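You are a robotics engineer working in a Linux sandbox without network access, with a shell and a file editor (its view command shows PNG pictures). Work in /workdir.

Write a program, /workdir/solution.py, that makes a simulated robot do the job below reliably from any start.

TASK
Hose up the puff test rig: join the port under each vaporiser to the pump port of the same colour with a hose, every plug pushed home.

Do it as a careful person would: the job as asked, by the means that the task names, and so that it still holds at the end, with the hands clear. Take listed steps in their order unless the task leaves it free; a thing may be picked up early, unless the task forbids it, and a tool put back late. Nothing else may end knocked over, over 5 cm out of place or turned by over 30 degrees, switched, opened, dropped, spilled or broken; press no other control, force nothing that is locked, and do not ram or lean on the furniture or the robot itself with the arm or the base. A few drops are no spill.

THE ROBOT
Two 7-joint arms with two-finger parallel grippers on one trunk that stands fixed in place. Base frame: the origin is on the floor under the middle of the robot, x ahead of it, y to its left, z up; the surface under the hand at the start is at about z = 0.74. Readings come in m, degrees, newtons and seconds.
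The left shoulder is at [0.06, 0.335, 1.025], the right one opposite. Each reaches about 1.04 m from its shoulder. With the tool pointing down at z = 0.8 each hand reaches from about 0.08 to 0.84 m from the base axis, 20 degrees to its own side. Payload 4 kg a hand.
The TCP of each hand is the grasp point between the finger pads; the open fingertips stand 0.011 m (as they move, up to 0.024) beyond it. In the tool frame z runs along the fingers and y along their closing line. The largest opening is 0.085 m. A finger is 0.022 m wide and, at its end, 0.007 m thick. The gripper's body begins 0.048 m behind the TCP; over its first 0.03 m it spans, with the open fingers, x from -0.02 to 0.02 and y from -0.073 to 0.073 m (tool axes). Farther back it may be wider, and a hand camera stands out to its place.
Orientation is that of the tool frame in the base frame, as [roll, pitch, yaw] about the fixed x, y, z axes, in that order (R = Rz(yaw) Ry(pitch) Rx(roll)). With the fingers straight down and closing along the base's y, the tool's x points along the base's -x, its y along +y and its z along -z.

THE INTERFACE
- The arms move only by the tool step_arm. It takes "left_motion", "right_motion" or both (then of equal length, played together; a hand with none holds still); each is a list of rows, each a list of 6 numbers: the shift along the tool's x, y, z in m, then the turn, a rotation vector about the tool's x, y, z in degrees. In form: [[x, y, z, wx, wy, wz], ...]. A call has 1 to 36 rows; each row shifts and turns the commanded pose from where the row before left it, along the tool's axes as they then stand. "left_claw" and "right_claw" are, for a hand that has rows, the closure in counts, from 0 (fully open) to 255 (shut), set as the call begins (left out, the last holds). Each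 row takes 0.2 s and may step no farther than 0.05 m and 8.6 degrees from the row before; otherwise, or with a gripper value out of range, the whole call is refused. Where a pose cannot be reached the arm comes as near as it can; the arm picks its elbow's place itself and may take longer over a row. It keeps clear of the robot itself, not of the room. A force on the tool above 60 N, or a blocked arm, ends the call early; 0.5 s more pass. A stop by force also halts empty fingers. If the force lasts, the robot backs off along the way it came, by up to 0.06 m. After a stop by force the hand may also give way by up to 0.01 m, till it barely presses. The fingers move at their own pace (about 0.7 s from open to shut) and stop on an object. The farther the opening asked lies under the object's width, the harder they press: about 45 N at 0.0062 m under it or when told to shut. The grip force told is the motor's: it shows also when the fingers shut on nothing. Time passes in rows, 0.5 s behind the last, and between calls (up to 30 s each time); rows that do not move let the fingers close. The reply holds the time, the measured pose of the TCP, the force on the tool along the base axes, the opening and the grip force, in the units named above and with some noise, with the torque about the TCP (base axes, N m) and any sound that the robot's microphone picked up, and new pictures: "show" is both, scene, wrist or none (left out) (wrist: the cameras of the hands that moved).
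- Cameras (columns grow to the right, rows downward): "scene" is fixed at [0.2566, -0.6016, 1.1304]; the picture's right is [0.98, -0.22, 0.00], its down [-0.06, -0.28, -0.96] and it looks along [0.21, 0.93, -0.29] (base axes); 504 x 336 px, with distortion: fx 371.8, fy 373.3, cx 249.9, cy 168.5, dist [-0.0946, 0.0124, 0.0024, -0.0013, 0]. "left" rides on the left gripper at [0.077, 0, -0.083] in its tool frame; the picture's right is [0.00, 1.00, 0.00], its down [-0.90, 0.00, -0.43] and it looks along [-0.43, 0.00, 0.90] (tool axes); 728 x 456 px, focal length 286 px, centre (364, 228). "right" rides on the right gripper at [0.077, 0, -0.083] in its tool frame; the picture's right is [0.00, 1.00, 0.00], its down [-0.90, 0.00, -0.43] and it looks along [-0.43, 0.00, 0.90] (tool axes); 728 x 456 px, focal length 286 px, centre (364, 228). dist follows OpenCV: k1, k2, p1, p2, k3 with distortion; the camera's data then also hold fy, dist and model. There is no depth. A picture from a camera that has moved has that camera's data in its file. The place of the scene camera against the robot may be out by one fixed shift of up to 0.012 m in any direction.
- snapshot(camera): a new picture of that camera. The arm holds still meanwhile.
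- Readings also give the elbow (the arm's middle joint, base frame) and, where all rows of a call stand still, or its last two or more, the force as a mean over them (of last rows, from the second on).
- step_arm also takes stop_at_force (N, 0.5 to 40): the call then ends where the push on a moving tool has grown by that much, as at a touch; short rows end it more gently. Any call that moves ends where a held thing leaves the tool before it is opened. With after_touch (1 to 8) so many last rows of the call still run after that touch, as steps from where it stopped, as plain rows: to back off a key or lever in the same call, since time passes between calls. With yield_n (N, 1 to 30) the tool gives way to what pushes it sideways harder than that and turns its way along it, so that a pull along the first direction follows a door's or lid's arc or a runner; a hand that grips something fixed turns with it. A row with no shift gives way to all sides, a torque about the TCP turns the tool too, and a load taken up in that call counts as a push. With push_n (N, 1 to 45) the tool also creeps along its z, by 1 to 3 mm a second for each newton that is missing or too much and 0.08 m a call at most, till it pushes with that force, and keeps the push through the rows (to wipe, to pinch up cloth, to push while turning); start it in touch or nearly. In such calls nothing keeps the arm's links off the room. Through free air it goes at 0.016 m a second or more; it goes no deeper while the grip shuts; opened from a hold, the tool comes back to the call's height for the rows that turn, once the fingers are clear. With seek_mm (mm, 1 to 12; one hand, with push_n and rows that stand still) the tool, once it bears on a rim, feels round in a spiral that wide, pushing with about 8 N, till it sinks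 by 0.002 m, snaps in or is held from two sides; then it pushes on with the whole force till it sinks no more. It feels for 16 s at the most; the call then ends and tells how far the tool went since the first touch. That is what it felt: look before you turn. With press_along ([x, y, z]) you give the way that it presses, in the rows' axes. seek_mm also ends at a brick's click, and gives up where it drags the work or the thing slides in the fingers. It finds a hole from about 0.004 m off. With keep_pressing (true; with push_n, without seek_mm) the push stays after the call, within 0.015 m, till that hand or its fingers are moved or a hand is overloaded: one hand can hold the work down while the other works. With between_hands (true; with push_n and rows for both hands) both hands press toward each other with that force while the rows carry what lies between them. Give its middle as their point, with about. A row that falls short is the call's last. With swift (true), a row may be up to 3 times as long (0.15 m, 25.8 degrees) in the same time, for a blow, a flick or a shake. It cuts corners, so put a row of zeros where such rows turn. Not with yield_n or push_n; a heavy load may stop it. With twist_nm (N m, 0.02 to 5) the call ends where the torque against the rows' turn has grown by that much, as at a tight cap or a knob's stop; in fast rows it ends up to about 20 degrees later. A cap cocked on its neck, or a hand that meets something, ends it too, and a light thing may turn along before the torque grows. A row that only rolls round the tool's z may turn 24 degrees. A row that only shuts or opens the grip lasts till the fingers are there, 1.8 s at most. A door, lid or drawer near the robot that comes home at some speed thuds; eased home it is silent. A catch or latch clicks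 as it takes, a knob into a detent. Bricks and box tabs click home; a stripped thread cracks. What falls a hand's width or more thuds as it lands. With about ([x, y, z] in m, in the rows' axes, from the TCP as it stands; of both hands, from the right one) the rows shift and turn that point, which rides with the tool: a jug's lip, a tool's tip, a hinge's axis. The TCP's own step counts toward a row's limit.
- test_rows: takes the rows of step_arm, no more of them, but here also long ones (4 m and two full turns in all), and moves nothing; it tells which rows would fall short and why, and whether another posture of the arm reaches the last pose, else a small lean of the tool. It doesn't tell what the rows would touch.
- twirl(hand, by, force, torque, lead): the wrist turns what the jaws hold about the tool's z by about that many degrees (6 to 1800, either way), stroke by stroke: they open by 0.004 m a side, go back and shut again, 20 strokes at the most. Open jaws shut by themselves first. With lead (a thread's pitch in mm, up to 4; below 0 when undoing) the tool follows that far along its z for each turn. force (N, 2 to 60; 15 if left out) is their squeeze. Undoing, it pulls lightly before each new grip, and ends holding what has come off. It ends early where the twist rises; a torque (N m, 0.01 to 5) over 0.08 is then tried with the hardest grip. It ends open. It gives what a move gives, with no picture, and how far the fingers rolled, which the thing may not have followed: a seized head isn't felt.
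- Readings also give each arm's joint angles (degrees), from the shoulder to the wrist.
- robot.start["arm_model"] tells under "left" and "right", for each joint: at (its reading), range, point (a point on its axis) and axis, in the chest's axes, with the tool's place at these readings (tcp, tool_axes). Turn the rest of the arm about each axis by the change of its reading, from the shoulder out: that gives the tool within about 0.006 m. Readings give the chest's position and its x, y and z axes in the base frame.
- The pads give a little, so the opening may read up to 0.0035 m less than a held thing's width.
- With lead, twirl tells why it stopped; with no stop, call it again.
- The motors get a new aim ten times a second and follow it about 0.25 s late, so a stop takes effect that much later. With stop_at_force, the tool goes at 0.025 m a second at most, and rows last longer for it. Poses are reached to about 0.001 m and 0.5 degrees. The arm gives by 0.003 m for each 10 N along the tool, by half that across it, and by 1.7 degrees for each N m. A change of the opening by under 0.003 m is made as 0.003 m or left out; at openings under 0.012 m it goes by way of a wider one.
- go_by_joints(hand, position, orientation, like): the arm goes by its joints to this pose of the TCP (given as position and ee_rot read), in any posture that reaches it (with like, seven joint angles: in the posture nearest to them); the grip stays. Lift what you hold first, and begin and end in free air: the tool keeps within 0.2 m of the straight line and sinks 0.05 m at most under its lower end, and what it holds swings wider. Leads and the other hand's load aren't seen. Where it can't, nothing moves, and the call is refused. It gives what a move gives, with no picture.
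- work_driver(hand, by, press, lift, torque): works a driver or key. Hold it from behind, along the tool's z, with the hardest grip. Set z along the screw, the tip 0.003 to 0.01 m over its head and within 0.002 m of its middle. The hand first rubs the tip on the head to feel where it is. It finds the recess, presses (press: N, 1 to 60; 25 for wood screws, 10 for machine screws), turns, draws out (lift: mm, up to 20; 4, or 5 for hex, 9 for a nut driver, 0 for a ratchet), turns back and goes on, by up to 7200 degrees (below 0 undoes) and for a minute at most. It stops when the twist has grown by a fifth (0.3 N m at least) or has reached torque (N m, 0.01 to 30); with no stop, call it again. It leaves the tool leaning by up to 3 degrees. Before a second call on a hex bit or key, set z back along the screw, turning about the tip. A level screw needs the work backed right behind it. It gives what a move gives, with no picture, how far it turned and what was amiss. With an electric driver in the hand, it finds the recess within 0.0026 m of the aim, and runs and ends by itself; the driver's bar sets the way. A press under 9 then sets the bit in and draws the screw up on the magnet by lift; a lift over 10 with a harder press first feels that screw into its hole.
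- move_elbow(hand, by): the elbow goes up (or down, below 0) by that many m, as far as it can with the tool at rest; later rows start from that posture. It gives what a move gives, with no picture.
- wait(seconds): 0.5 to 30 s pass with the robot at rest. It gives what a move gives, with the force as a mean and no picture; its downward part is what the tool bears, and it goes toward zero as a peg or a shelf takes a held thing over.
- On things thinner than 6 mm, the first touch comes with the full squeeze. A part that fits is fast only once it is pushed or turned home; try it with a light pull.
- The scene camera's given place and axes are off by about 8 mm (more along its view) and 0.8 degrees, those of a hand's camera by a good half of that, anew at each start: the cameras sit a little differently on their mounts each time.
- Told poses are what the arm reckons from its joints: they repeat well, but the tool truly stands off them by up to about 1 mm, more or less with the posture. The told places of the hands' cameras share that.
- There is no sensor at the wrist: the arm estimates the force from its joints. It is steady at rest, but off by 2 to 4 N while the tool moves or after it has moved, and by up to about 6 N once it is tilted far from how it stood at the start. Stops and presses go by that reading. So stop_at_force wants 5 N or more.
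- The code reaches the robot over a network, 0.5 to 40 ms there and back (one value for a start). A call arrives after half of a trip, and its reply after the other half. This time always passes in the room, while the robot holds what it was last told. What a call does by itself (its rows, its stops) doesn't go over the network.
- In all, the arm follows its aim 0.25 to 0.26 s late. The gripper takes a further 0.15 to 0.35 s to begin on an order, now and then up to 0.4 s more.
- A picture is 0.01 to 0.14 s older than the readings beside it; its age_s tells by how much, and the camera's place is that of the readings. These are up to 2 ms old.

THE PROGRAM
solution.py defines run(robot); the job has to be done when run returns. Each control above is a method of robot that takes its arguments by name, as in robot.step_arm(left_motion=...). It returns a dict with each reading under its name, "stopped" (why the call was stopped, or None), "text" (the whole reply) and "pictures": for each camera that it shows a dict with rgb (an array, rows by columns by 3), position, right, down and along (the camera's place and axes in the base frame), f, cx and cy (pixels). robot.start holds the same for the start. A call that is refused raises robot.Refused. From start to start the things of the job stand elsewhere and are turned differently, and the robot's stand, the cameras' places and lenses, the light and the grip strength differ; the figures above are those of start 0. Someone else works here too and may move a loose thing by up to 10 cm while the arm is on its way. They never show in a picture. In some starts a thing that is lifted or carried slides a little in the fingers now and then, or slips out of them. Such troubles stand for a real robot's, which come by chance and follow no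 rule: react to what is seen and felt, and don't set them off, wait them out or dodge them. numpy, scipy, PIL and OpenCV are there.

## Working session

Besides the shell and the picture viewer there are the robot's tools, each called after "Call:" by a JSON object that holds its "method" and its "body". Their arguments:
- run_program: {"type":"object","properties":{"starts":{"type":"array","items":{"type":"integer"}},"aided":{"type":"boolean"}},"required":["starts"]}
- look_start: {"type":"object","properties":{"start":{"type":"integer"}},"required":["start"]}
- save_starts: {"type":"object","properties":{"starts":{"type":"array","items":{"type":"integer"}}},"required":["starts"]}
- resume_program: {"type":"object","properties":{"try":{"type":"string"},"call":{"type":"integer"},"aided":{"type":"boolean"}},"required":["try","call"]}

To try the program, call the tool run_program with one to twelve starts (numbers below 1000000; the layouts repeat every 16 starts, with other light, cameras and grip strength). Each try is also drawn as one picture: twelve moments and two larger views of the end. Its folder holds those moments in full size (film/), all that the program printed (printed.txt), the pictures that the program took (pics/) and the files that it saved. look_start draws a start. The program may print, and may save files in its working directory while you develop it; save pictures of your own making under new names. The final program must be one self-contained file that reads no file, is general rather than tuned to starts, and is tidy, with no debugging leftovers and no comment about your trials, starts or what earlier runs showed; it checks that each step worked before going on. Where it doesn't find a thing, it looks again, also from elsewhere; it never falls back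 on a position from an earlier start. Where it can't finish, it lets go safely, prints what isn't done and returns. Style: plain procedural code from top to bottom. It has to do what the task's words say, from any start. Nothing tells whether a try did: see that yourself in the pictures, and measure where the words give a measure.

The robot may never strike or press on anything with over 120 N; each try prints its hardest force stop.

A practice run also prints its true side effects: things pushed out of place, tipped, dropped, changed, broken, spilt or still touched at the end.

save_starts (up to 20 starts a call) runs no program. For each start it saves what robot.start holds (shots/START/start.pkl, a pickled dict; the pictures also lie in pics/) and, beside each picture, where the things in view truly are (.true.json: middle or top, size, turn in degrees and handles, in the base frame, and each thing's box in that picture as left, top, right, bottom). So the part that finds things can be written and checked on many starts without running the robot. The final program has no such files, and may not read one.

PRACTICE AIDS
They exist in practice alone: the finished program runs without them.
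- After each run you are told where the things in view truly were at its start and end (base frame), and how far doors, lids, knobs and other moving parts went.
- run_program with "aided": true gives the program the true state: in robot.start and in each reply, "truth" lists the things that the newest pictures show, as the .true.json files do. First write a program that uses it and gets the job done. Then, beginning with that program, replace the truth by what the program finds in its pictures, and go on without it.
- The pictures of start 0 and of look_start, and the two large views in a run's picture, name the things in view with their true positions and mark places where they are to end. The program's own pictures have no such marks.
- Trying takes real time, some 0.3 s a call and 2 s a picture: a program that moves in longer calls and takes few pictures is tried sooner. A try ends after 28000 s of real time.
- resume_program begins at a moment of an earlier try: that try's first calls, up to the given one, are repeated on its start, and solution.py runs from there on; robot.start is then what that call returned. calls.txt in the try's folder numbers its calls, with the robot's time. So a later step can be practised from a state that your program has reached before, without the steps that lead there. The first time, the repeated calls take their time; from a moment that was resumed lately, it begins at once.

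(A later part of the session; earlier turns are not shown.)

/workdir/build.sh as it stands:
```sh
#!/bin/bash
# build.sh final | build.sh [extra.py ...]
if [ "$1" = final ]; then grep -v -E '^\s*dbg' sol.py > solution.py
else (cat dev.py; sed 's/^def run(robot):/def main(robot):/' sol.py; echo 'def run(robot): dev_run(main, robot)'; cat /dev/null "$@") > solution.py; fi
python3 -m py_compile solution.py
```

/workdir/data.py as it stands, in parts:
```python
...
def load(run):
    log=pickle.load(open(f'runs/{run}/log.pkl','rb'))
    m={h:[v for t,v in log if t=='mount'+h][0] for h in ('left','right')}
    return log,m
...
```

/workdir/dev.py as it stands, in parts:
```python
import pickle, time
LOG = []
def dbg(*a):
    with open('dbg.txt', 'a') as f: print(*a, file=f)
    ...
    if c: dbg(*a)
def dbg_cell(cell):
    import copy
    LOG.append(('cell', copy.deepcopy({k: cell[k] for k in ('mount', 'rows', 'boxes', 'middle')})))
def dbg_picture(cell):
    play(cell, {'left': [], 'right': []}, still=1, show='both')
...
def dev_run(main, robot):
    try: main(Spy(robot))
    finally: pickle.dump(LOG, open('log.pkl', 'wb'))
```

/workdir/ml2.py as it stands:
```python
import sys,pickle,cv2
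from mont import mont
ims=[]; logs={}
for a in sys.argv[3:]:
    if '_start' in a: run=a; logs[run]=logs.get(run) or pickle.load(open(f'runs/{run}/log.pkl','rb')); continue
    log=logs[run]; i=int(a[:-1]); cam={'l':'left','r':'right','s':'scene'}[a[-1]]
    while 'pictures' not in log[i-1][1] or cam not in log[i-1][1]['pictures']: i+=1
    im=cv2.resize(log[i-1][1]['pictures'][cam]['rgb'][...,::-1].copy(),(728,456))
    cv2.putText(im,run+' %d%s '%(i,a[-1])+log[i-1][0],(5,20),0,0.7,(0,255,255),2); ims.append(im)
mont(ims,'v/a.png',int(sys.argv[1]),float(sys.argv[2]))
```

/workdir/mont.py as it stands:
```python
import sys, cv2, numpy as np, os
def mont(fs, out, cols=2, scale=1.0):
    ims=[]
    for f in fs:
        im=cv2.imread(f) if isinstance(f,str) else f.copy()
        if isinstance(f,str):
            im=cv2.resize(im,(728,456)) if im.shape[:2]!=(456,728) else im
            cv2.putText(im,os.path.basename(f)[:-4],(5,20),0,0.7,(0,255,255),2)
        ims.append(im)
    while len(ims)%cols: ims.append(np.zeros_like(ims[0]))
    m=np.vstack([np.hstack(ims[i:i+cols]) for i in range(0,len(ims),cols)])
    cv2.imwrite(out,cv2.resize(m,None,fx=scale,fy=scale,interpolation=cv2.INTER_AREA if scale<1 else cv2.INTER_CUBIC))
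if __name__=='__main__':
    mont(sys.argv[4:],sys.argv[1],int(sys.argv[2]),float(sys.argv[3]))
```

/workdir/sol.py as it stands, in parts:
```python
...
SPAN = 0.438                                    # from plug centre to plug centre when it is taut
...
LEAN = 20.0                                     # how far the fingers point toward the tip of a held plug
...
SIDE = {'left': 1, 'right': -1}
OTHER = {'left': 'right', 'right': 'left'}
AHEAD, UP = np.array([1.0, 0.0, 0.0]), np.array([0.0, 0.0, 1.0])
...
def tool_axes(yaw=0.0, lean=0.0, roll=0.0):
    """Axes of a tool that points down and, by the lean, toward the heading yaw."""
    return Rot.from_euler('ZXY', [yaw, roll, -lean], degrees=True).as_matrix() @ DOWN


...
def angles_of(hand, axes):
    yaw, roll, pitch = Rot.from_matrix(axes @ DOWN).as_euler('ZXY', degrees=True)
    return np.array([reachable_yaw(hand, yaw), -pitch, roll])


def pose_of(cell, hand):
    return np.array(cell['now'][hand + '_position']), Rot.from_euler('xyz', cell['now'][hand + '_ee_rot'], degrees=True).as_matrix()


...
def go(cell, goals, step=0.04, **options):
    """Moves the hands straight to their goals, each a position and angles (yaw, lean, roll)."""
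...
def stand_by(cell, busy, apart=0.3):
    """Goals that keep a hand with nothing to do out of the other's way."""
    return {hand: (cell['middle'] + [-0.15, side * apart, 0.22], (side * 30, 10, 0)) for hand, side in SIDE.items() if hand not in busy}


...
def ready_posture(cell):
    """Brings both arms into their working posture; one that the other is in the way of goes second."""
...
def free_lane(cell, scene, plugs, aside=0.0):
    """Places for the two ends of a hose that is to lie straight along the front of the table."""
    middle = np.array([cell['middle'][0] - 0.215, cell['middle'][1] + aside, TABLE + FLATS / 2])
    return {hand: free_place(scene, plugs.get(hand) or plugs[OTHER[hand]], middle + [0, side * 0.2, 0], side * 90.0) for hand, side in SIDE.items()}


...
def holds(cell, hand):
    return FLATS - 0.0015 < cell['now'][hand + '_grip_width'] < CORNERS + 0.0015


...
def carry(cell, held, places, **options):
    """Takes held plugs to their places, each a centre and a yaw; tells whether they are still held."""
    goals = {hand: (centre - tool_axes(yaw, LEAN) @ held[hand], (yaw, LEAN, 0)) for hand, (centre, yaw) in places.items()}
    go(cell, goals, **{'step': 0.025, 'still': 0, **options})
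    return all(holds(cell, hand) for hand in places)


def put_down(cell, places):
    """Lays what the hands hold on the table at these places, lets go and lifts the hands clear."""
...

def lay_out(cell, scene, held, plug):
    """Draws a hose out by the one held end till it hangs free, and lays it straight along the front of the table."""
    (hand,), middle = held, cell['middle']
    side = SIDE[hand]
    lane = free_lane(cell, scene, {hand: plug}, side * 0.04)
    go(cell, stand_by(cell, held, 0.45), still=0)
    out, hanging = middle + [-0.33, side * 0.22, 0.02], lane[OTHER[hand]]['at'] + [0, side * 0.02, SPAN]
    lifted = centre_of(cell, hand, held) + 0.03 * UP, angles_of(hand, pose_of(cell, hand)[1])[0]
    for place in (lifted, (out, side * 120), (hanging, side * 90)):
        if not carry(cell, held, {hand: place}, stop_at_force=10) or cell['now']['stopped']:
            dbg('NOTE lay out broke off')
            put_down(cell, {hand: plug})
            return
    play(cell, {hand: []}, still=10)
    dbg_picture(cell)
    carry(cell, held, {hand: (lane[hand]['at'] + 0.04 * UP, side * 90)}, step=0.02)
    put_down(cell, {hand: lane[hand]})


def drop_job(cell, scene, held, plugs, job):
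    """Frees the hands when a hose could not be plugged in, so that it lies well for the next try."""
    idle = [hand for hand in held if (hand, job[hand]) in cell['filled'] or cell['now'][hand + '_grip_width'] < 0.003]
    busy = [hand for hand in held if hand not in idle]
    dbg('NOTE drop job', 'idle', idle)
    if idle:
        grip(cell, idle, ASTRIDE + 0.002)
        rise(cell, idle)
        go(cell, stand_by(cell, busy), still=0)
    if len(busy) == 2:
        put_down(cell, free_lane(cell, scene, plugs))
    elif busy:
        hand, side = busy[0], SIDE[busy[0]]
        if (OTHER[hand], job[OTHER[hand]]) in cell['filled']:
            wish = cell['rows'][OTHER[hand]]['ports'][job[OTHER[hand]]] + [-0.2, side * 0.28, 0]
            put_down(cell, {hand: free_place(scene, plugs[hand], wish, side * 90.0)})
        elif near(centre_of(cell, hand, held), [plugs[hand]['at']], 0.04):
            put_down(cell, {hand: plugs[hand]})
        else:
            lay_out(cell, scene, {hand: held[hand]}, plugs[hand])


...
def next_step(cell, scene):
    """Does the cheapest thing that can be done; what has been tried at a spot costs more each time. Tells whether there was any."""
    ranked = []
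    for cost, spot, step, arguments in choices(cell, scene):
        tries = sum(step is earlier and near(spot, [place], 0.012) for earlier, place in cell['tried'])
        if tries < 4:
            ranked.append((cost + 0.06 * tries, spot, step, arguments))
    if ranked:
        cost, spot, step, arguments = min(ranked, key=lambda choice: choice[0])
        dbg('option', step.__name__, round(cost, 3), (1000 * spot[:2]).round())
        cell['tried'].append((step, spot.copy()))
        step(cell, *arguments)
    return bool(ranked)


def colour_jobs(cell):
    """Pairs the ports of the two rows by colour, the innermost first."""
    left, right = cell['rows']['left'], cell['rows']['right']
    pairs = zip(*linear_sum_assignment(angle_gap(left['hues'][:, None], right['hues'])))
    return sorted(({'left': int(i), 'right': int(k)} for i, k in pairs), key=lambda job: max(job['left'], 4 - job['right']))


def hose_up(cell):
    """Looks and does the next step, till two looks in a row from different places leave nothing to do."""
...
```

View /workdir/v/a.png

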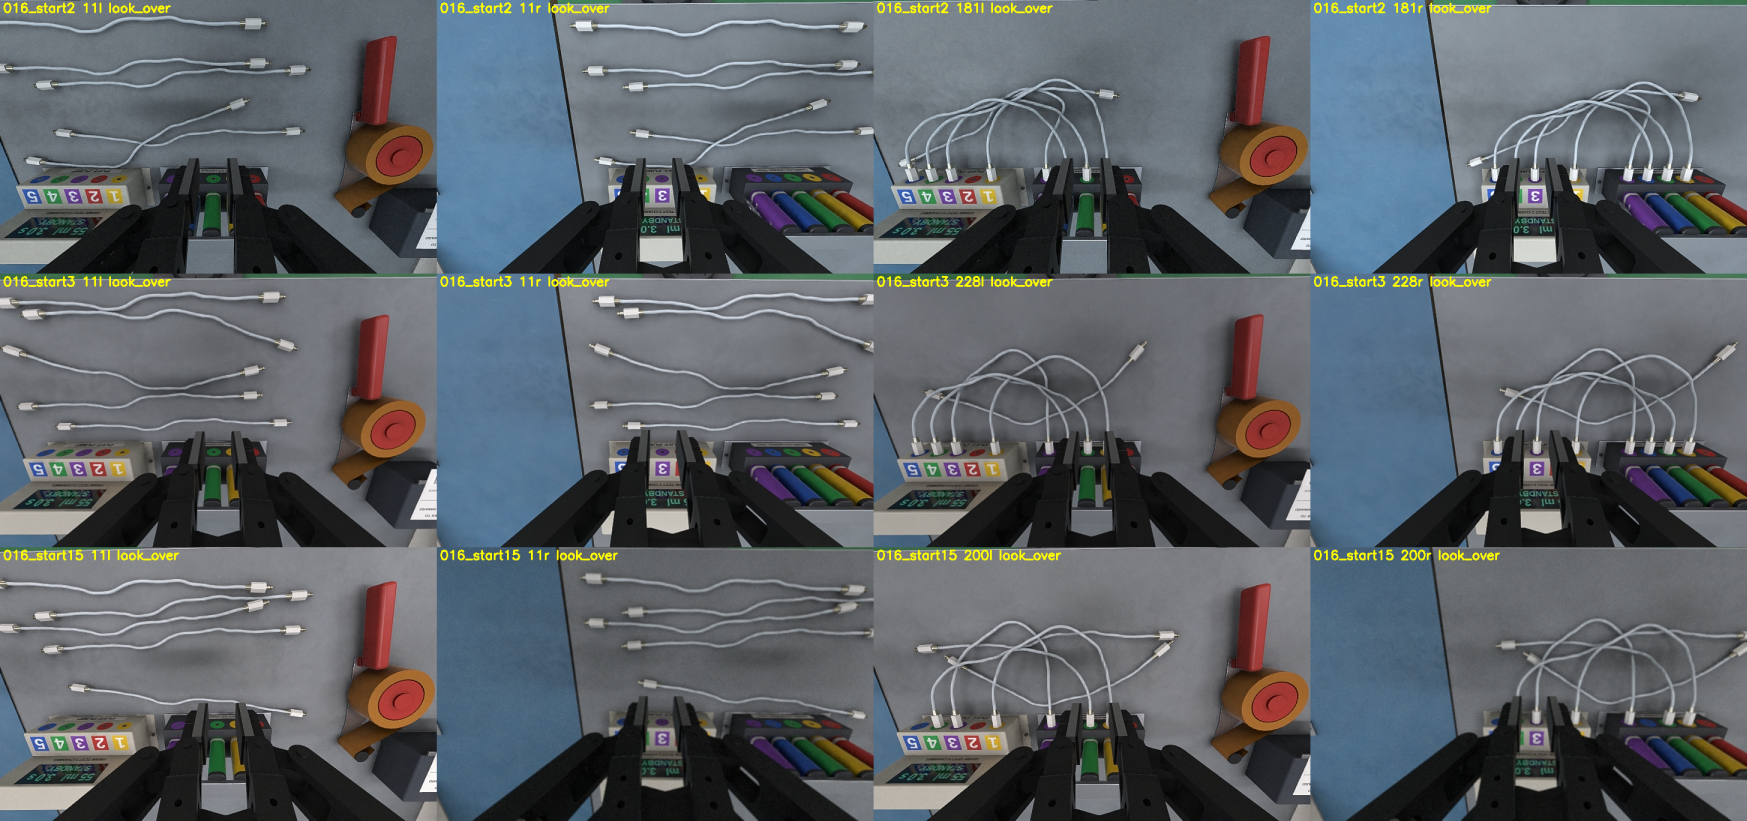

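```bash
cd /workdir && awk '$1==256{p=1} p' runs/016_start2/dbg.txt | cut -c1-210 | head -60; python3 ml2.py 4 0.6 016_start2 263l 263r 266l 266r 276l 276r 306l 306r
```

```text
256 look_over l 0.5344 0.1994 0.9696 | 179.9 -8.0 -179.9 F -0.03 -1.15 1.26 w 0.0204 t 599.7 
256 look_over r 0.5338 -0.0608 0.97 | -180.0 -8.0 -179.9 F 0.92 -0.7 -0.76 w 0.0192 t 599.7 
plugs 427,311,77(0.89) 568,-49,-23(0.68) pairs [(0, 1, 10)]
option push_aside 0.409 [568. -49.]
257 push_aside l 0.4883 0.3693 1.0049 | -179.9 10.1 -150.3 F 0.4 -1.0 1.9 w 0.0204 t 602.6 
257 push_aside r 0.5567 -0.0654 0.9299 | -179.9 0.0 157.1 F -0.5 -0.4 -0.1 w 0.0 t 602.6 
258 push_aside r 0.5573 -0.0648 0.8483 | 179.9 0.1 157.2 F -0.18 -2.08 1.41 w 0.0 t 604.1 
259 push_aside r 0.559 -0.065 0.7707 | 179.8 0.4 157.2 F 2.79 -2.37 5.71 w 0.0 t 608.2 
NOTE push aside right [ 5. 12.  0.] tilt 0 height 7.1 over 1.7
260 push_aside r 0.5628 -0.0548 0.7711 | 180.0 0.4 157.1 F -0.6 -5.4 6.4 w 0.0 t 609.5 
261 push_aside r 0.5624 -0.0557 0.7709 | 179.9 0.4 157.1 F -0.6 -4.1 6.8 w 0.0 t 610.2 
262 rise r 0.5626 -0.0555 0.9216 | 179.8 0.1 157.2 F 1.8 -0.8 -1.2 w 0.0 t 612.1 
263 look_over l 0.5351 0.1994 0.9698 | 179.8 -8.0 -179.9 F 0.48 -1.24 1.32 w 0.0204 t 614.2 
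263 look_over r 0.5344 -0.0609 0.9692 | -180.0 -8.3 -179.8 F 1.59 -0.32 -0.84 w 0.0201 t 614.2 
plugs 427,311,71(0.90) 571,-51,-34(0.63) pairs [(0, 1, 10)]
option fit_hose 0.401 [427. 311.]
264 pick l 0.4227 0.2991 0.9261 | -179.8 19.9 -109.0 F 1.4 -1.5 2.1 w 0.0204 t 618.5 
264 pick r 0.5606 -0.0433 0.9257 | 179.9 20.2 145.7 F 0.9 -1.2 -0.8 w 0.0201 t 618.5 
265 pick l 0.4226 0.2995 0.8254 | 179.9 20.0 -109.1 F 0.34 -1.48 1.83 w 0.0204 t 620.2 
265 pick r 0.5611 -0.0456 0.8266 | -179.7 20.0 145.9 F 1.11 -0.75 -1.12 w 0.0201 t 620.2 
refit left along -0.1 across 0.3 turn 0.2 score 0.81
refit right along 1.0 across -0.7 turn 1.3 score 0.57
266 pick l 0.422 0.2987 0.7863 | 179.9 20.0 -109.1 F 0.21 -0.47 1.68 w 0.0204 t 623.0 
266 pick r 0.56 -0.0441 0.7853 | -180.0 20.2 146.8 F -0.3 -0.97 1.91 w 0.0201 t 623.0 
267 pick l 0.4234 0.2996 0.7664 | 179.9 20.0 -109.1 F 0.7 -0.7 2.4 w 0.0204 t 625.1 row 7 (left hand): the force on the too
268 pick r 0.5603 -0.045 0.7665 | -180.0 20.2 146.8 F 1.2 0.5 1.3 w 0.0201 t 627.1 row 7 (right hand): the force on the to
269 pick l 0.4234 0.2996 0.7664 | 179.9 20.0 -108.5 F 0.3 -1.0 1.0 w 0.0204 t 627.8 
269 pick r 0.5604 -0.0449 0.7665 | -180.0 20.2 146.8 F 2.0 0.9 0.3 w 0.0201 t 627.8 
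270 pick l 0.4234 0.2993 0.7673 | 179.9 20.0 -108.5 F 0.2 -1.13 0.7 w 0.0153 t 629.7 
270 pick r 0.5602 -0.045 0.7667 | -180.0 20.3 146.8 F 1.65 0.36 0.54 w 0.0147 t 629.7 
271 carry l 0.4238 0.2979 0.7919 | 179.9 20.0 -109.0 F -0.3 -1.7 -1.1 w 0.0153 t 630.8 
271 carry r 0.5603 -0.0421 0.7926 | -179.8 19.8 146.0 F 1.6 -0.4 -3.2 w 0.0147 t 630.8 
272 carry l 0.4285 0.3281 0.7989 | -179.8 20.1 -90.1 F 0.89 -2.41 0.74 w 0.0153 t 633.7 row 11 (right hand): the arm was blocke
272 carry r 0.4929 -0.0697 0.8143 | 169.4 20.3 91.5 F 45.45 4.52 -2.27 w 0.0147 t 633.7 row 11 (right hand): the arm was blocke
     ['heard: pop, pop']
273 fit_hose l 0.4295 0.3348 0.799 | -179.8 20.1 -90.1 F 0.0 -1.5 1.4 w 0.0153 t 635.0 row 4 (right hand): the force on the to
273 fit_hose r 0.4955 -0.0695 0.8151 | 168.8 19.4 91.4 F 6.4 1.5 -1.6 w 0.0147 t 635.0 row 4 (right hand): the force on the to
span 0.4345
274 carry l 0.4294 0.3099 0.8595 | 180.0 19.9 -89.7 F 0.1 -2.5 -0.4 w 0.0153 t 636.2 
274 carry r 0.4977 -0.0457 0.8742 | -179.4 20.4 90.0 F 0.8 -0.7 -2.0 w 0.0147 t 636.2 
275 carry l 0.5518 0.2634 0.8652 | 179.9 20.1 179.8 F 0.0 0.4 1.2 w 0.0153 t 639.5 
275 carry r 0.5511 -0.0186 0.8658 | 179.9 20.1 -179.6 F 0.8 0.0 -2.5 w 0.0147 t 639.5 
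276 carry l 0.5868 0.2626 0.8363 | 179.9 19.9 179.4 F -1.2 -1.7 1.5 w 0.0153 t 640.5 
276 carry r 0.5861 -0.0173 0.8362 | 179.9 20.1 -179.7 F -1.3 -0.3 0.2 w 0.0147 t 640.5 
277 carry l 0.5942 0.2644 0.8063 | -180.0 19.9 179.9 F -0.9 -0.58 0.73 w 0.0153 t 642.1 
277 carry r 0.5925 -0.0176 0.8045 | 180.0 20.0 -179.7 F 1.13 -0.32 1.11 w 0.0147 t 642.1 
INHAND left [ 0.3 -0.4  0.5] 92 0.0153
AIM left -0.8
INHAND right [-1.5  0.5 -0.2] 89 0.0147
NOTE no aim right 2
278 carry l 0.5977 0.2648 0.8151 | -180.0 19.9 179.9 F -1.06 -1.14 0.92 w 0.0153 t 643.3 
279 carry l 0.6022 0.2648 0.8137 | -179.9 19.6 179.6 F -0.3 -0.1 1.5 w 0.0153 t 644.8 row 5 (left hand): the force on the too
280 press l 0.6024 0.2646 0.8142 | 179.9 19.2 -179.9 F -11.99 -0.81 3.22 w 0.0153 t 646.2 
FACE left 0 depth -0.6 first -0.6 False
281 press l 0.6018 0.2645 0.8158 | -179.8 20.7 179.7 F -4.74 0.02 1.21 w 0.0153 t 647.8 
282 start_plug l 0.5987 0.2647 0.8163 | -179.8 20.9 179.7 F -0.1 0.2 1.1 w 0.0153 t 648.5 
283 carry l 0.5977 0.2655 0.8059 | 179.9 20.2 -179.9 F 0.33 -0.05 2.18 w 0.0153 t 649.6 
284 carry l 0.6056 0.2649 0.8054 | 180.0 19.5 179.7 F -0.6 -1.1 1.3 w 0.0147 t 651.2 row 6 (left hand): the force on the too
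285 press l 0.6081 0.2649 0.8055 | 179.7 19.7 179.5 F -10.67 -0.4 3.06 w 0.0147 t 652.7 
START left 0 depth 5.3 first 2.7 False
```

View /workdir/v/a.png

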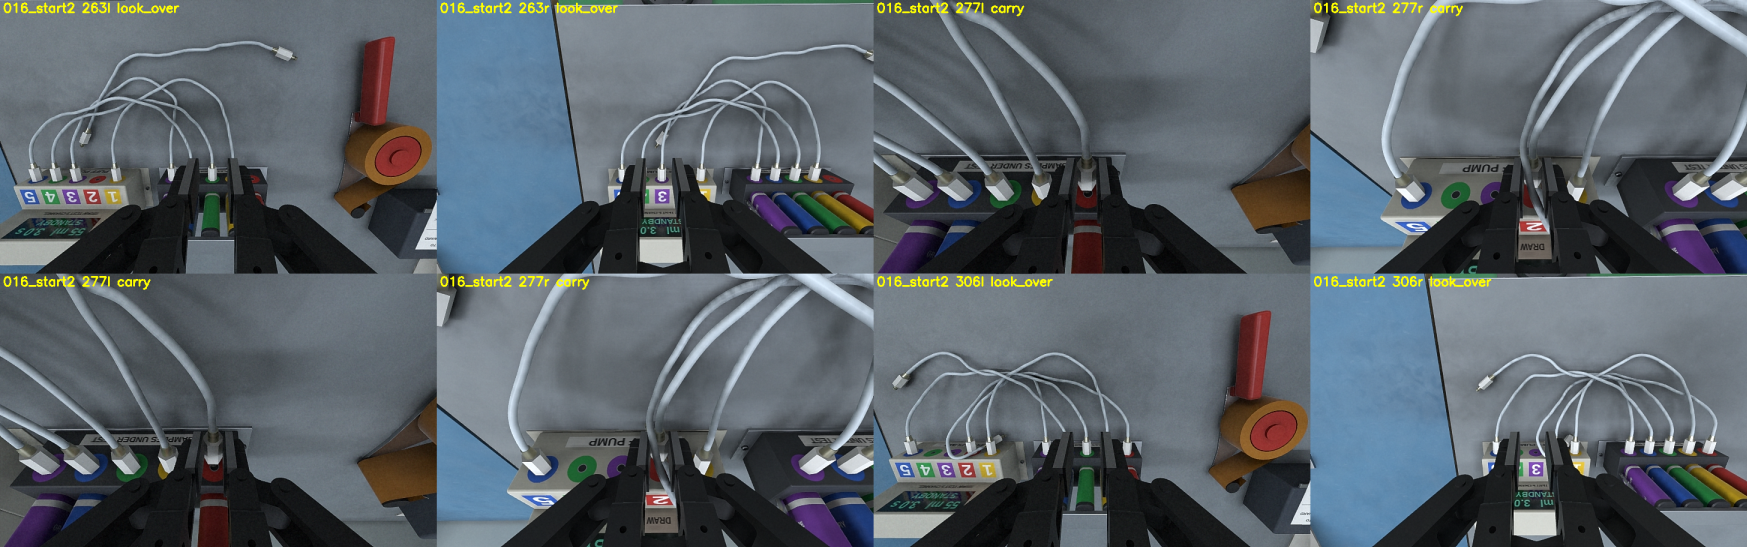

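```bash
cd /workdir && python3 - <<'EOF'
import json,glob,numpy as np,pickle
for s in range(16):
    f=glob.glob(f'shots/{s}/**/*.true.json',recursive=True)
    T={}
    for g in f:
        d=json.load(open(g)); d=d['things'] if isinstance(d,dict) else d
        for t in d: T[(t['name'],tuple(np.round(t.get('centre',t.get('top')),3)))]=t
    P=[k[1] for k in T if k[0]=='hose plug']
    O={k[0]:k[1] for k in T if k[0]!='hose plug'}
    if s==0: print(O)
    pump=[v for k,v in O.items() if 'pump' in k][:1]
    print(s,pump,len(P),sorted([(round(p[0]*1000),round(p[1]*1000)) for p in P],reverse=True))
st=pickle.load(open('shots/0/start.pkl','rb')); print(st['arm_model']['right']['range'])
EOF
```

```text
{'silicone hose': (np.float64(0.548), np.float64(0.134), np.float64(0.743)), 'red tape gun': (np.float64(0.508), np.float64(0.589), np.float64(0.769))}
0 [] 10 [(565, -83), (531, 351), (511, 456), (466, 360), (455, 24), (424, 451), (405, -70), (372, 21), (359, 376), (345, -58)]
1 [] 10 [(627, 340), (592, -167), (587, 267), (562, -92), (510, -149), (490, 285), (448, 321), (448, -114), (399, 248), (383, -186)]
2 [] 10 [(620, -166), (563, -90), (560, 342), (509, 237), (475, -98), (452, 336), (448, -166), (441, 269), (384, 258), (380, -177)]
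3 [] 10 [(602, -209), (596, 226), (559, -271), (539, 163), (493, 163), (457, -260), (450, 221), (399, -207), (382, -246), (376, 189)]
4 [] 10 [(602, -175), (588, 260), (559, 363), (515, -70), (501, -115), (476, 242), (444, -194), (435, 306), (384, 304), (384, -131)]
5 [] 10 [(600, 337), (554, -96), (549, 395), (505, -38), (481, -105), (469, 329), (439, -129), (430, 306), (386, -112), (372, 322)]
6 [] 10 [(589, -100), (584, 335), (548, -182), (538, 253), (515, -137), (503, 298), (460, 335), (442, -99), (404, -153), (378, 282)]
7 [] 10 [(603, -87), (577, -160), (542, 274), (541, 344), (487, 258), (480, -177), (454, -82), (451, 353), (406, -121), (381, 314)]
8 [] 10 [(608, -66), (598, 369), (575, -84), (565, 351), (530, 320), (530, -115), (496, -137), (487, 298), (457, -125), (432, 309)]
9 [] 10 [(592, 321), (577, -114), (518, 306), (518, -129), (508, 254), (483, 339), (449, -175), (420, -89), (408, 293), (386, -141)]
10 [] 10 [(599, -203), (596, 232), (546, 246), (521, -188), (483, -271), (477, 164), (431, -174), (425, 260), (381, -264), (375, 171)]
11 [] 10 [(590, 270), (578, -92), (540, -161), (533, 331), (473, 281), (469, -154), (441, 304), (434, -131), (399, -125), (398, 310)]
12 [] 10 [(545, -282), (525, 261), (511, 152), (466, -271), (451, 142), (430, -164), (415, 252), (376, -181), (354, -286), (352, 149)]
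13 [] 10 [(623, 199), (597, 274), (575, -151), (525, -210), (488, -140), (485, 295), (444, -158), (439, 277), (404, -203), (388, 232)]
14 [] 10 [(604, 140), (596, -179), (576, 256), (539, -263), (527, 165), (476, -276), (435, 242), (434, -193), (398, -252), (392, 183)]
15 [] 10 [(638, 303), (576, -127), (502, -156), (475, 278), (463, -222), (445, -152), (434, 211), (420, 282), (407, 215), (393, -220)]
[[-175.0, 175.0], [-126.0, 126.0], [-175.0, 175.0], [2.0, 145.0], [-175.0, 175.0], [-117.0, 117.0], [-175.0, 175.0]]
```

```bash
cd /workdir && grep -h "^survey" runs/01[1-6]*/dbg.txt | awk '{print $4,$5,$6}' | paste - - | sort | uniq | cut -c1-120 | head -20; cat > exp6.py <<'EOF'
def main(robot):
    cell = {'robot': robot, 'now': robot.start, 'filled': {}, 'awkward': [], 'strangers': [], 'tried': []}
    ready_posture(cell)
    for hand in SIDE:
        side = SIDE[hand]
        for mx, my in [(0.639, 0.02), (0.589, 0.14 if hand == 'right' else -0.06)]:
            cell['middle'] = np.array([mx, my, 0.785])
            go(cell, {**stand_by(cell, [hand], 0.45), hand: (cell['middle'] + [-0.30, side * 0.22, 0.12], (side * 120, LEAN, 0))})
            for yaw, lean, roll, dy, z in product((90, 130), (20, -10, -40), (0, 25, -25), (0.16,), (1.2,)):
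                start, axes = pose_of(cell, hand)
                way = np.r_[start, angles_of(hand, axes)], np.r_[mx - 0.215, my - side * dy, z, side * yaw, lean, side * roll]
                poses = [(pose[:3], tool_axes(*pose[3:])) for pose in np.linspace(*way, 20)]
                rows = [np.r_[a.T @ (q - p), Rot.from_matrix(a.T @ b).as_rotvec(degrees=True)].tolist() for (p, a), (q, b) in zip(poses, poses[1:])]
                r = robot.robot.test_rows(**{hand + '_motion': rows})
                print(hand, mx, my, yaw, lean, roll, dy, z, r['text'][:150].replace('\n', ' '))
EOF
./build.sh exp6.py
```

```text
0.13 [0.6391 0.1913	0.15 [ 0.6393
0.14 [0.6393 0.1417	0.14 [ 6.390e-01
0.15 [ 0.589	0.12 [ 0.5888
0.15 [ 0.6389	0.17 [ 0.6384
0.16 [ 0.6383	0.15 [ 0.6379
0.18 [ 0.6395	0.36 [ 0.639
0.21 [ 0.6384	0.12 [ 0.6398
0.22 [ 0.6386	0.14 [ 6.399e-01
0.23 [ 0.5879	0.17 [ 0.5894
0.24 [ 0.6388	0.1 [ 0.6379
0.37 [6.399e-01 2.425e-01	0.18 [ 6.386e-01
0.47 [ 0.6383	0.17 [ 0.6385
[ 0.6384 0.1915	[ 0.6379 -0.053
[ 0.6385 0.092	[ 0.6384 -0.1509
[ 0.6385 0.142	[ 6.400e-01 -1.013e-01
[ 0.6394 0.0918	[ 0.6393 -0.1523
[0.6393 0.1418 0.7841	[ 6.389e-01 -1.026e-01
[6.399e-01 2.424e-01 7.851e-01	[ 0.6385 -0.0026
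```

Call:
{"method": "run_program", "body": {"starts": [2]}}

```text
start 2: the program ran to its end; ended at 16 s after 78 calls; force stops 0; side effects: none; picture: runs/017_start2/film.png
truly, at the start (base frame, m): silicone hose middle [0.382, 0.04, 0.743]; hose plug middle [0.384, 0.258, 0.746], turned -74.0 degrees; hose plug middle [0.38, -0.177, 0.746], turned 113.0 degrees; silicone hose middle [0.444, 0.051, 0.743]; hose plug middle [0.441, 0.269, 0.746], turned -73.0 degrees; hose plug middle [0.448, -0.166, 0.746], turned 114.0 degrees; silicone hose middle [0.464, 0.119, 0.743]; hose plug middle [0.452, 0.336, 0.746], turned -70.0 degrees; hose plug middle [0.475, -0.098, 0.746], turned 117.0 degrees; silicone hose middle [0.59, 0.038, 0.745]; hose plug middle [0.509, 0.237, 0.746], turned -1.0 degrees; hose plug middle [0.62, -0.166, 0.746], turned -8.0 degrees; silicone hose middle [0.571, 0.126, 0.743]; hose plug middle [0.56, 0.342, 0.746], turned -131.0 degrees; hose plug middle [0.563, -0.09, 0.746], turned 61.0 degrees; red tape gun middle [0.558, 0.489, 0.769], turned 10.0 degrees
truly, at the end (base frame, m): silicone hose middle [0.382, 0.04, 0.743]; hose plug middle [0.384, 0.258, 0.746], turned -74.0 degrees; hose plug middle [0.38, -0.177, 0.746], turned 113.0 degrees; silicone hose middle [0.444, 0.051, 0.743]; hose plug middle [0.441, 0.269, 0.746], turned -73.0 degrees; hose plug middle [0.448, -0.166, 0.746], turned 114.0 degrees; silicone hose middle [0.464, 0.119, 0.743]; hose plug middle [0.452, 0.336, 0.746], turned -70.0 degrees; hose plug middle [0.475, -0.098, 0.746], turned 117.0 degrees; silicone hose middle [0.59, 0.038, 0.745]; hose plug middle [0.509, 0.237, 0.746], turned -1.0 degrees; hose plug middle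 [0.62, -0.166, 0.746], turned -8.0 degrees; silicone hose middle [0.571, 0.126, 0.743]; hose plug middle [0.56, 0.342, 0.746], turned -131.0 degrees; hose plug middle [0.563, -0.09, 0.746], turned 61.0 degrees; red tape gun middle [0.558, 0.489, 0.769], turned 10.0 degrees
18, 19 (row 11: joint 6 at its end (1 is at the shoulder); short by 0.024 m and 2.0 degre
right 0.589 0.14 90 20 25 0.16 1.2 right hand would fall short: row 10, 11, 12, 13, 14, 15, 16, 17, 18, 19 (row 10: joint 6 at its end (1 is at the shoulder); short by 0.022 m and 2.0 d
right 0.589 0.14 90 20 -25 0.16 1.2 right hand would fall short: row 12, 13, 14, 15, 16, 17, 18, 19 (row 12: joint 6 at its end (1 is at the shoulder); short by 0.017 m and 1.0 degrees; 
right 0.589 0.14 90 -10 0 0.16 1.2 right hand would fall short: row 15, 16, 17, 18, 19 (row 15: joint 6 at its end (1 is at the shoulder); short by 0.005 m and 0.0 degrees; no clear pos
right 0.589 0.14 90 -10 25 0.16 1.2 right hand would fall short: row 14, 15, 16, 17, 18, 19 (row 14: joint 6 at its end (1 is at the shoulder); short by 0.022 m and 2.0 degrees; no clear
right 0.589 0.14 90 -10 -25 0.16 1.2 right hand would fall short: row 18, 19 (row 18: joint 4 at its end (1 is at the shoulder); short by 0.009 m and 1.0 degrees; no clear posture reaches
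right 0.589 0.14 90 -40 0 0.16 1.2 every row is in reach
right 0.589 0.14 90 -40 25 0.16 1.2 every row is in reach
right 0.589 0.14 90 -40 -25 0.16 1.2 every row is in reach
right 0.589 0.14 130 20 0 0.16 1.2 right hand would fall short: row 10, 11, 12, 13, 14, 15, 16, 17, 18, 19 (row 10: joint 6 at its end (1 is at the shoulder); short by 0.007 m and 0.0 d
right 0.589 0.14 130 20 25 0.16 1.2 right hand would fall short: row 11, 12, 13, 14, 15, 16, 17, 18, 19 (row 11: joint 6 at its end (1 is at the shoulder); short by 0.017 m and 2.0 degre
right 0.589 0.14 130 20 -25 0.16 1.2 right hand would fall short: row 10, 11, 12, 13, 14, 15, 16, 17, 18, 19 (row 10: joint 6 at its end (1 is at the shoulder); short by 0.009 m and 1.0 d
right 0.589 0.14 130 -10 0 0.16 1.2 right hand would fall short: row 15, 16, 17, 18, 19 (row 15: joint 6 at its end (1 is at the shoulder); short by 0.004 m and 0.0 degrees; no clear pos
right 0.589 0.14 130 -10 25 0.16 1.2 right hand would fall short: row 17, 18, 19 (row 17: joint 4, 6 at its end (1 is at the shoulder); short by 0.024 m and 2.0 degrees; no clear posture 
right 0.589 0.14 130 -10 -25 0.16 1.2 right hand would fall short: row 15, 16, 17, 18, 19 (row 15: joint 6 at its end (1 is at the shoulder); short by 0.019 m and 1.0 degrees; no clear pos
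right 0.589 0.14 130 -40 0 0.16 1.2 every row is in reach
right 0.589 0.14 130 -40 25 0.16 1.2 every row is in reach
right 0.589 0.14 130 -40 -25 0.16 1.2 every row is in reach
```

```bash
cd /workdir && cut -c1-75 runs/017_start2/printed.txt | grep -E " (-40|-10) 0 0.16"; grep -E "^[0-9]+ main" runs/017_start2/dbg.txt | cut -c1-100
```

```text
left 0.639 0.02 90 -10 0 0.16 1.2 every row is in reach
left 0.639 0.02 90 -40 0 0.16 1.2 every row is in reach
left 0.639 0.02 130 -10 0 0.16 1.2 every row is in reach
left 0.639 0.02 130 -40 0 0.16 1.2 every row is in reach
left 0.589 -0.06 90 -10 0 0.16 1.2 left hand would fall short: row 18, 19 (
left 0.589 -0.06 90 -40 0 0.16 1.2 every row is in reach
left 0.589 -0.06 130 -10 0 0.16 1.2 left hand would fall short: row 19 (row
left 0.589 -0.06 130 -40 0 0.16 1.2 every row is in reach
right 0.639 0.02 90 -10 0 0.16 1.2 right hand would fall short: row 19 (row
right 0.639 0.02 90 -40 0 0.16 1.2 every row is in reach
right 0.639 0.02 130 -10 0 0.16 1.2 right hand would fall short: row 19 (ro
right 0.639 0.02 130 -40 0 0.16 1.2 every row is in reach
right 0.589 0.14 90 -10 0 0.16 1.2 right hand would fall short: row 15, 16,
right 0.589 0.14 90 -40 0 0.16 1.2 every row is in reach
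right 0.589 0.14 130 -10 0 0.16 1.2 right hand would fall short: row 15, 16
right 0.589 0.14 130 -40 0 0.16 1.2 every row is in reach
3 main l 0.3395 0.2406 0.9047 | 179.8 19.9 -60.2 F 0.34 -1.18 0.91 w 0.0852 t 8.9 
3 main r 0.4879 -0.4305 1.0038 | -179.9 9.9 149.8 F 1.03 0.41 -1.2 w 0.0852 t 8.9 
4 main l 0.2883 0.1593 0.9048 | 179.8 19.9 -60.2 F -0.21 -2.14 0.41 w 0.0852 t 10.4 
4 main r 0.4388 -0.5101 1.0059 | -179.9 9.9 149.8 F 0.94 0.66 -1.0 w 0.0852 t 10.4 
5 main l 0.4882 0.4705 1.0068 | 179.9 10.4 -149.9 F -0.84 -0.2 1.06 w 0.0852 t 14.3 
5 main r 0.3379 -0.1998 0.9044 | 179.9 20.0 60.1 F 0.82 -1.52 0.71 w 0.0852 t 14.3 
6 main l 0.4385 0.5895 1.0055 | 180.0 9.9 -150.0 F 0.2 -1.28 0.86 w 0.0852 t 16.1 
6 main r 0.2884 -0.0806 0.9053 | 179.9 20.0 60.1 F 1.34 -1.84 0.89 w 0.0852 t 16.1 
```

```bash
cd /workdir && for r in 014_start0 014_start13 015_start2 015_start1; do echo $r; grep -E "^(option|PICK|PUT|NOTE)" runs/$r/dbg.txt | cut -c1-90 | head -14; cat runs/$r/printed.txt | tail -2; done; ls old; grep -n "def " old/*.py | grep -i -E "drag|tug|draw|lay"
```

```text
014_start0
option push_aside 0.1 [564. -83.]
NOTE push aside right [-42.  -4.   0.] over 3.5
option push_aside 0.101 [506. 348.]
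NOTE push aside left [10.  1.  0.] over 0.3
option push_aside 0.101 [542. -85.]
NOTE push aside right [-22.  -1.   0.] over 4.6
option fit_hose 0.101 [510. 457.]
option fit_hose 0.102 [465. 359.]
option fit_hose 0.102 [424. 452.]
option fit_hose 0.102 [359. 377.]
option push_aside 0.161 [509. 349.]
NOTE push aside left [-50.  -4.   0.] over 2.8
option fit_hose 0.101 [486. 347.]
10 home
014_start13
option push_aside 0.101 [596. 274.]
NOTE push aside left [-18.   6.   0.] over 3.4
option fit_hose 0.101 [587. 278.]
option push_aside 0.101 [612. 200.]
NOTE push aside left [-25.  18.   0.] over 3.8
option fit_hose 0.102 [484. 296.]
option fit_hose 0.102 [438. 278.]
option fit_hose 0.102 [387. 232.]
option push_aside 0.161 [604. 204.]
NOTE push aside left [-53.  40.   0.] over 39.5
option push_aside 0.221 [604. 204.]
NOTE push aside left [-53.  40.   0.] over 4.5
option push_aside 0.101 [591. 213.]
NOTE push aside left [-42.  28.   0.] over 4.1
10 home
015_start2
option fit_hose 0.101 [560. 341.]
NOTE B
NOTE C
option fit_hose 0.102 [453. 335.]
NOTE A
NOTE B
option fit_hose 0.102 [442. 267.]
NOTE C
NOTE A
option fit_hose 0.103 [385. 257.]
NOTE B
NOTE C
option draw_end 0.223 [488. 226.]
NOTE draw end left
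8 home
015_start1
option push_aside 0.1 [627. 339.]
NOTE push aside left [-56.  11.   0.] over -0.6
option push_aside 0.1 [587. 265.]
NOTE push aside left [-21.   0.   0.] over 3.8
option push_aside 0.101 [570. 264.]
NOTE push aside left [-13.  -2.   0.] over 3.7
option push_aside 0.101 [ 593. -168.]
NOTE push aside right [-37.   3.   0.] over -0.4
option fit_hose 0.101 [573. 340.]
NOTE B
NOTE C
option fit_hose 0.101 [491. 276.]
NOTE A
NOTE B
10 home
arm.py
base.py
job.py
plan.py
rig.py
see.py
solution.py
old/arm.py:15:def play(cell, rows, still=2, show='none', **options):
old/job.py:104:def draw_out(cell, held, plugs):
old/job.py:212:def lay_back(cell, scene, plugs, job):
old/job.py:238:def draw_end(cell, scene, hand, plug):
old/solution.py:335:def play(cell, rows, still=2, show='none', **options):
old/solution.py:660:def draw_out(cell, held, plugs):
old/solution.py:768:def lay_back(cell, scene, plugs, job):
old/solution.py:794:def draw_end(cell, scene, hand, plug):
```

```bash
cd /workdir && cp sol.py old/sol_016.py && python3 - <<'EOF'
s=open('sol.py').read()
a=s.index('def lay_out('); b=s.index('def drop_job(')
s=s[:a]+'''def lay_out(cell, scene, held, plug):
    """Draws a hose out by the one held end till it hangs free, and lays it straight along the front of the table."""
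    (hand,), middle = held, cell['middle']
    side = SIDE[hand]
    lane = free_lane(cell, scene, {hand: plug}, side * 0.02)
    go(cell, stand_by(cell, held, 0.45), still=0)
    position, axes = pose_of(cell, hand)
    hanging = side * 90, -40, 0
    for pose in [(position + 0.03 * UP, angles_of(hand, axes)), (middle + [-0.3, side * 0.3, 0.06], (side * 120, LEAN, 0)),
                 (middle + [-0.27, side * 0.1, SPAN], hanging)]:
        if go(cell, {hand: pose}, step=0.025, still=0, stop_at_force=10)['stopped'] or not holds(cell, hand):
            dbg('NOTE lay out broke off')
            put_down(cell, {hand: plug})
            return
    dbg_picture(cell)
    go(cell, {hand: (lane[OTHER[hand]]['at'] + (SPAN + 0.02) * UP, hanging)}, step=0.015, still=10)
    dbg_picture(cell)
    carry(cell, held, {hand: (lane[hand]['at'] + 0.04 * UP, side * 90)}, step=0.015)
    put_down(cell, {hand: lane[hand]})


'''+s[b:]
s=s.replace("""        dbg('option', step.__name__""","""        dbg_cell(cell)
        dbg('option', step.__name__""")
open('sol.py','w').write(s)
d=open('dev.py').read()
d=d.replace("""    LOG.append(('cell', copy.deepcopy({k: cell[k] for k in ('mount', 'rows', 'boxes', 'middle')})))""","""    CELLS[len(LOG)] = copy.deepcopy({k: v for k, v in cell.items() if k not in ('robot', 'now', 'tried')})""").replace("LOG = []","LOG = []; CELLS = {}").replace("finally: pickle.dump(LOG, open('log.pkl', 'wb'))","finally: pickle.dump(LOG, open('log.pkl', 'wb')); pickle.dump(CELLS, open('cells.pkl', 'wb'))")
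open('dev.py','w').write(d)
EOF
cat > mkcell.py <<'EOF'
# mkcell.py RUN:IDX[:nhome] ... -> resume.py ; the cell is chosen by the robot's time
import sys,pickle,base64,os
out={}
for a in sys.argv[1:]:
    run,idx,*n=a.split(':'); idx=int(idx); log=pickle.load(open(f'runs/{run}/log.pkl','rb'))
    if os.path.exists(f'runs/{run}/cells.pkl'):
        C=pickle.load(open(f'runs/{run}/cells.pkl','rb')); c=C[min(k for k in C if k>=idx)]; call=idx
    else:
        c=[r for t,r in log if t=='cell'][0]; c['nhome']=int(n[0]); call=idx-1
    out[round(log[idx-1][1]['time_s'],1)]=c; print(run,'call',call,'t',log[idx-1][1]['time_s'])
open('resume.py','w').write('''
import base64
RESUME = pickle.loads(base64.b64decode(%r))
def main(robot):
    cell = {'robot': robot, 'now': robot.start, 'filled': {}, 'awkward': [], 'strangers': [], 'tried': [], **RESUME[min(RESUME, key=lambda t: abs(t - robot.start['time_s']))]}
    cell['jobs'] = colour_jobs(cell)
    for job in cell['jobs'][:cell.pop('nhome', 0)]:
        for port in job.items(): cell['filled'][port] = 'home'
    hose_up(cell)
    print(sum(v == 'home' for v in cell['filled'].values()), 'home')
'''%base64.b64encode(pickle.dumps(out)))
EOF
python3 mkcell.py 016_start13:183:4 016_start2:181:4 016_start3:228:4 016_start15:200:3; ./build.sh resume.py; sed -n 180,184p runs/016_start13/calls.txt | cut -c1-100
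```

```text
016_start13 call 182 t 347.0
016_start2 call 180 t 357.4
016_start3 call 227 t 468.9
016_start15 call 199 t 417.2
180 343.9 s step_arm
181 345.1 s step_arm
182 347.0 s step_arm
183 351.6 s step_arm
184 353.4 s step_arm
```

Call:
{"method": "resume_program", "body": {"try": "016_start13", "call": 182}}

```text
start 13: the program ran to its end; ended at 542 s after 74 calls; force stops 0; side effects: none; picture: runs/018_start13/film.png
truly, at the start (base frame, m): silicone hose middle [0.396, 0.014, 0.743]; hose plug middle [0.388, 0.232, 0.746], turned -71.0 degrees; hose plug middle [0.404, -0.203, 0.746], turned 116.0 degrees; silicone hose middle [0.441, 0.059, 0.743]; hose plug middle [0.439, 0.277, 0.746], turned -73.0 degrees; hose plug middle [0.444, -0.158, 0.746], turned 114.0 degrees; silicone hose middle [0.486, 0.078, 0.743]; hose plug middle [0.485, 0.295, 0.746], turned -73.0 degrees; hose plug middle [0.488, -0.14, 0.746], turned 114.0 degrees; silicone hose middle [0.583, 0.062, 0.743]; hose plug middle [0.597, 0.274, 0.746], turned 151.0 degrees; hose plug middle [0.575, -0.151, 0.746], turned -96.0 degrees; silicone hose middle [0.55, 0.003, 0.745]; hose plug middle [0.623, 0.199, 0.747], turned 57.0 degrees; hose plug middle [0.525, -0.21, 0.746], turned -170.0 degrees; red tape gun middle [0.558, 0.439, 0.769], turned 10.0 degrees
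truly, at the end (base frame, m): silicone hose middle [0.538, -0.031, 0.771]; hose plug middle [0.628, 0.106, 0.785], turned 105.0 degrees; hose plug middle [0.629, -0.174, 0.785], turned 102.0 degrees; silicone hose middle [0.524, 0.08, 0.764]; hose plug middle [0.628, 0.178, 0.785], turned 149.0 degrees; hose plug middle [0.627, -0.03, 0.785], turned 143.0 degrees; silicone hose middle [0.539, 0.004, 0.769]; hose plug middle [0.628, 0.142, 0.785], turned 93.0 degrees; hose plug middle [0.629, -0.138, 0.785], turned 117.0 degrees; silicone hose middle [0.527, 0.003, 0.762]; hose plug middle [0.628, 0.07, 0.785], turned 94.0 degrees; hose plug middle [0.629, -0.102, 0.785], turned 103.0 degrees; silicone hose middle [0.539, 0.08, 0.774]; hose plug middle [0.628, 0.214, 0.785], turned -72.0 degrees; hose plug middle [0.628, -0.066, 0.785], turned -88.0 degrees; red tape gun middle [0.558, 0.439, 0.769], turned 10.0 degrees
10 home
```

Call:
{"method": "resume_program", "body": {"try": "016_start2", "call": 180}}

```text
start 2: the program ran to its end; ended at 657 s after 115 calls; force stops 0; side effects: none; picture: runs/019_start2/film.png
truly, at the start (base frame, m): silicone hose middle [0.382, 0.04, 0.743]; hose plug middle [0.384, 0.258, 0.746], turned -74.0 degrees; hose plug middle [0.38, -0.177, 0.746], turned 113.0 degrees; silicone hose middle [0.444, 0.051, 0.743]; hose plug middle [0.441, 0.269, 0.746], turned -73.0 degrees; hose plug middle [0.448, -0.166, 0.746], turned 114.0 degrees; silicone hose middle [0.464, 0.119, 0.743]; hose plug middle [0.452, 0.336, 0.746], turned -70.0 degrees; hose plug middle [0.475, -0.098, 0.746], turned 117.0 degrees; silicone hose middle [0.59, 0.038, 0.745]; hose plug middle [0.509, 0.237, 0.746],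 turned -1.0 degrees; hose plug middle [0.62, -0.166, 0.746], turned -8.0 degrees; silicone hose middle [0.571, 0.126, 0.743]; hose plug middle [0.56, 0.342, 0.746], turned -131.0 degrees; hose plug middle [0.563, -0.09, 0.746], turned 61.0 degrees; red tape gun middle [0.558, 0.489, 0.769], turned 10.0 degrees
truly, at the end (base frame, m): silicone hose middle [0.536, 0.018, 0.773]; hose plug middle [0.628, 0.156, 0.785], turned 141.0 degrees; hose plug middle [0.628, -0.123, 0.785], turned 149.0 degrees; silicone hose middle [0.525, 0.128, 0.763]; hose plug middle [0.628, 0.228, 0.785], turned 92.0 degrees; hose plug middle [0.628, 0.02, 0.785], turned -108.0 degrees; silicone hose middle [0.538, 0.055, 0.77]; hose plug middle [0.628, 0.192, 0.785], turned -116.0 degrees; hose plug middle [0.628, -0.088, 0.785], turned 106.0 degrees; silicone hose middle [0.536, 0.125, 0.772]; hose plug middle [0.628, 0.264, 0.784], turned 93.0 degrees; hose plug middle [0.628, -0.016, 0.785], turned 175.0 degrees; silicone hose middle [0.525, 0.051, 0.763]; hose plug middle [0.628, 0.12, 0.785], turned 92.0 degrees; hose plug middle [0.628, -0.052, 0.785], turned -167.0 degrees; red tape gun middle [0.558, 0.489, 0.769], turned 10.0 degrees
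10 home
```

```bash
cd /workdir; python3 brief.py 018 x; python3 brief.py 019 x; grep -E "dbg_picture r|^plugs" runs/018_start13/dbg.txt runs/019_start2/dbg.txt | cut -c1-150
```

```text
018_start13 
   @1 straighten 0.23 [ 526. -208.] {PUT DOWN ['right']} 
   @21 FIT Sr0:1.9-1.4 Sr4:4.5-1.4 l28:14.8!(24) {68 press r ht hand): the arm was blocke} r34:18.3!(43)
019_start2 
   @1 straighten 0.23 [491. 227.] {PUT DOWN ['left']} 
   @21 FIT aimr-1.7 Sl0:2.1-0.7 Sl4:3.9-0.7 l34:14.2(45) r24:14.6!(19) <@76 1 plugs 0 pairs max 0> {port empty left 4} <@77 1 plugs 0 pairs max 0> 
   @77 fit_end 0.091 [584. 276.] {end span 0.4255 True} Sl0:2.4-2.3 Sl4:5.7-2.3 l31:18.3!(38)
runs/018_start13/dbg.txt:plugs 611,198,51(0.53) 526,-208,-84(0.87) pairs [(0, 1, 15)]
runs/018_start13/dbg.txt:12 dbg_picture r 0.3704 -0.0787 1.2226 | -179.9 -39.6 90.0 F 2.67 2.49 1.7 w 0.0148 t 392.5 
runs/018_start13/dbg.txt:14 dbg_picture r 0.4236 0.2009 1.2047 | 179.6 -40.4 90.0 F 0.6 3.04 0.84 w 0.0148 t 399.6 
runs/018_start13/dbg.txt:plugs 412,232,94(0.87) 423,-197,-81(0.75) pairs [(0, 1, 5)]
runs/018_start13/dbg.txt:plugs pairs []
runs/018_start13/dbg.txt:plugs pairs []
runs/019_start2/dbg.txt:plugs 491,227,81(0.89) 623,-172,-68(0.84) pairs [(0, 1, 12)]
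runs/019_start2/dbg.txt:12 dbg_picture r 0.488 -0.3811 1.005 | -180.0 9.9 149.9 F 0.87 -0.2 -2.36 w 0.0195 t 403.0 
runs/019_start2/dbg.txt:14 dbg_picture r 0.488 -0.3812 1.005 | -180.0 9.9 149.9 F 0.26 -0.18 -2.27 w 0.0195 t 410.2 
runs/019_start2/dbg.txt:plugs 422,288,83(0.74) 441,-140,-86(0.86) pairs [(0, 1, 6)]
runs/019_start2/dbg.txt:plugs 585,276,7(0.74) pairs []
runs/019_start2/dbg.txt:plugs 584,276,10(0.69) pairs []
runs/019_start2/dbg.txt:plugs pairs []
runs/019_start2/dbg.txt:plugs pairs []
```

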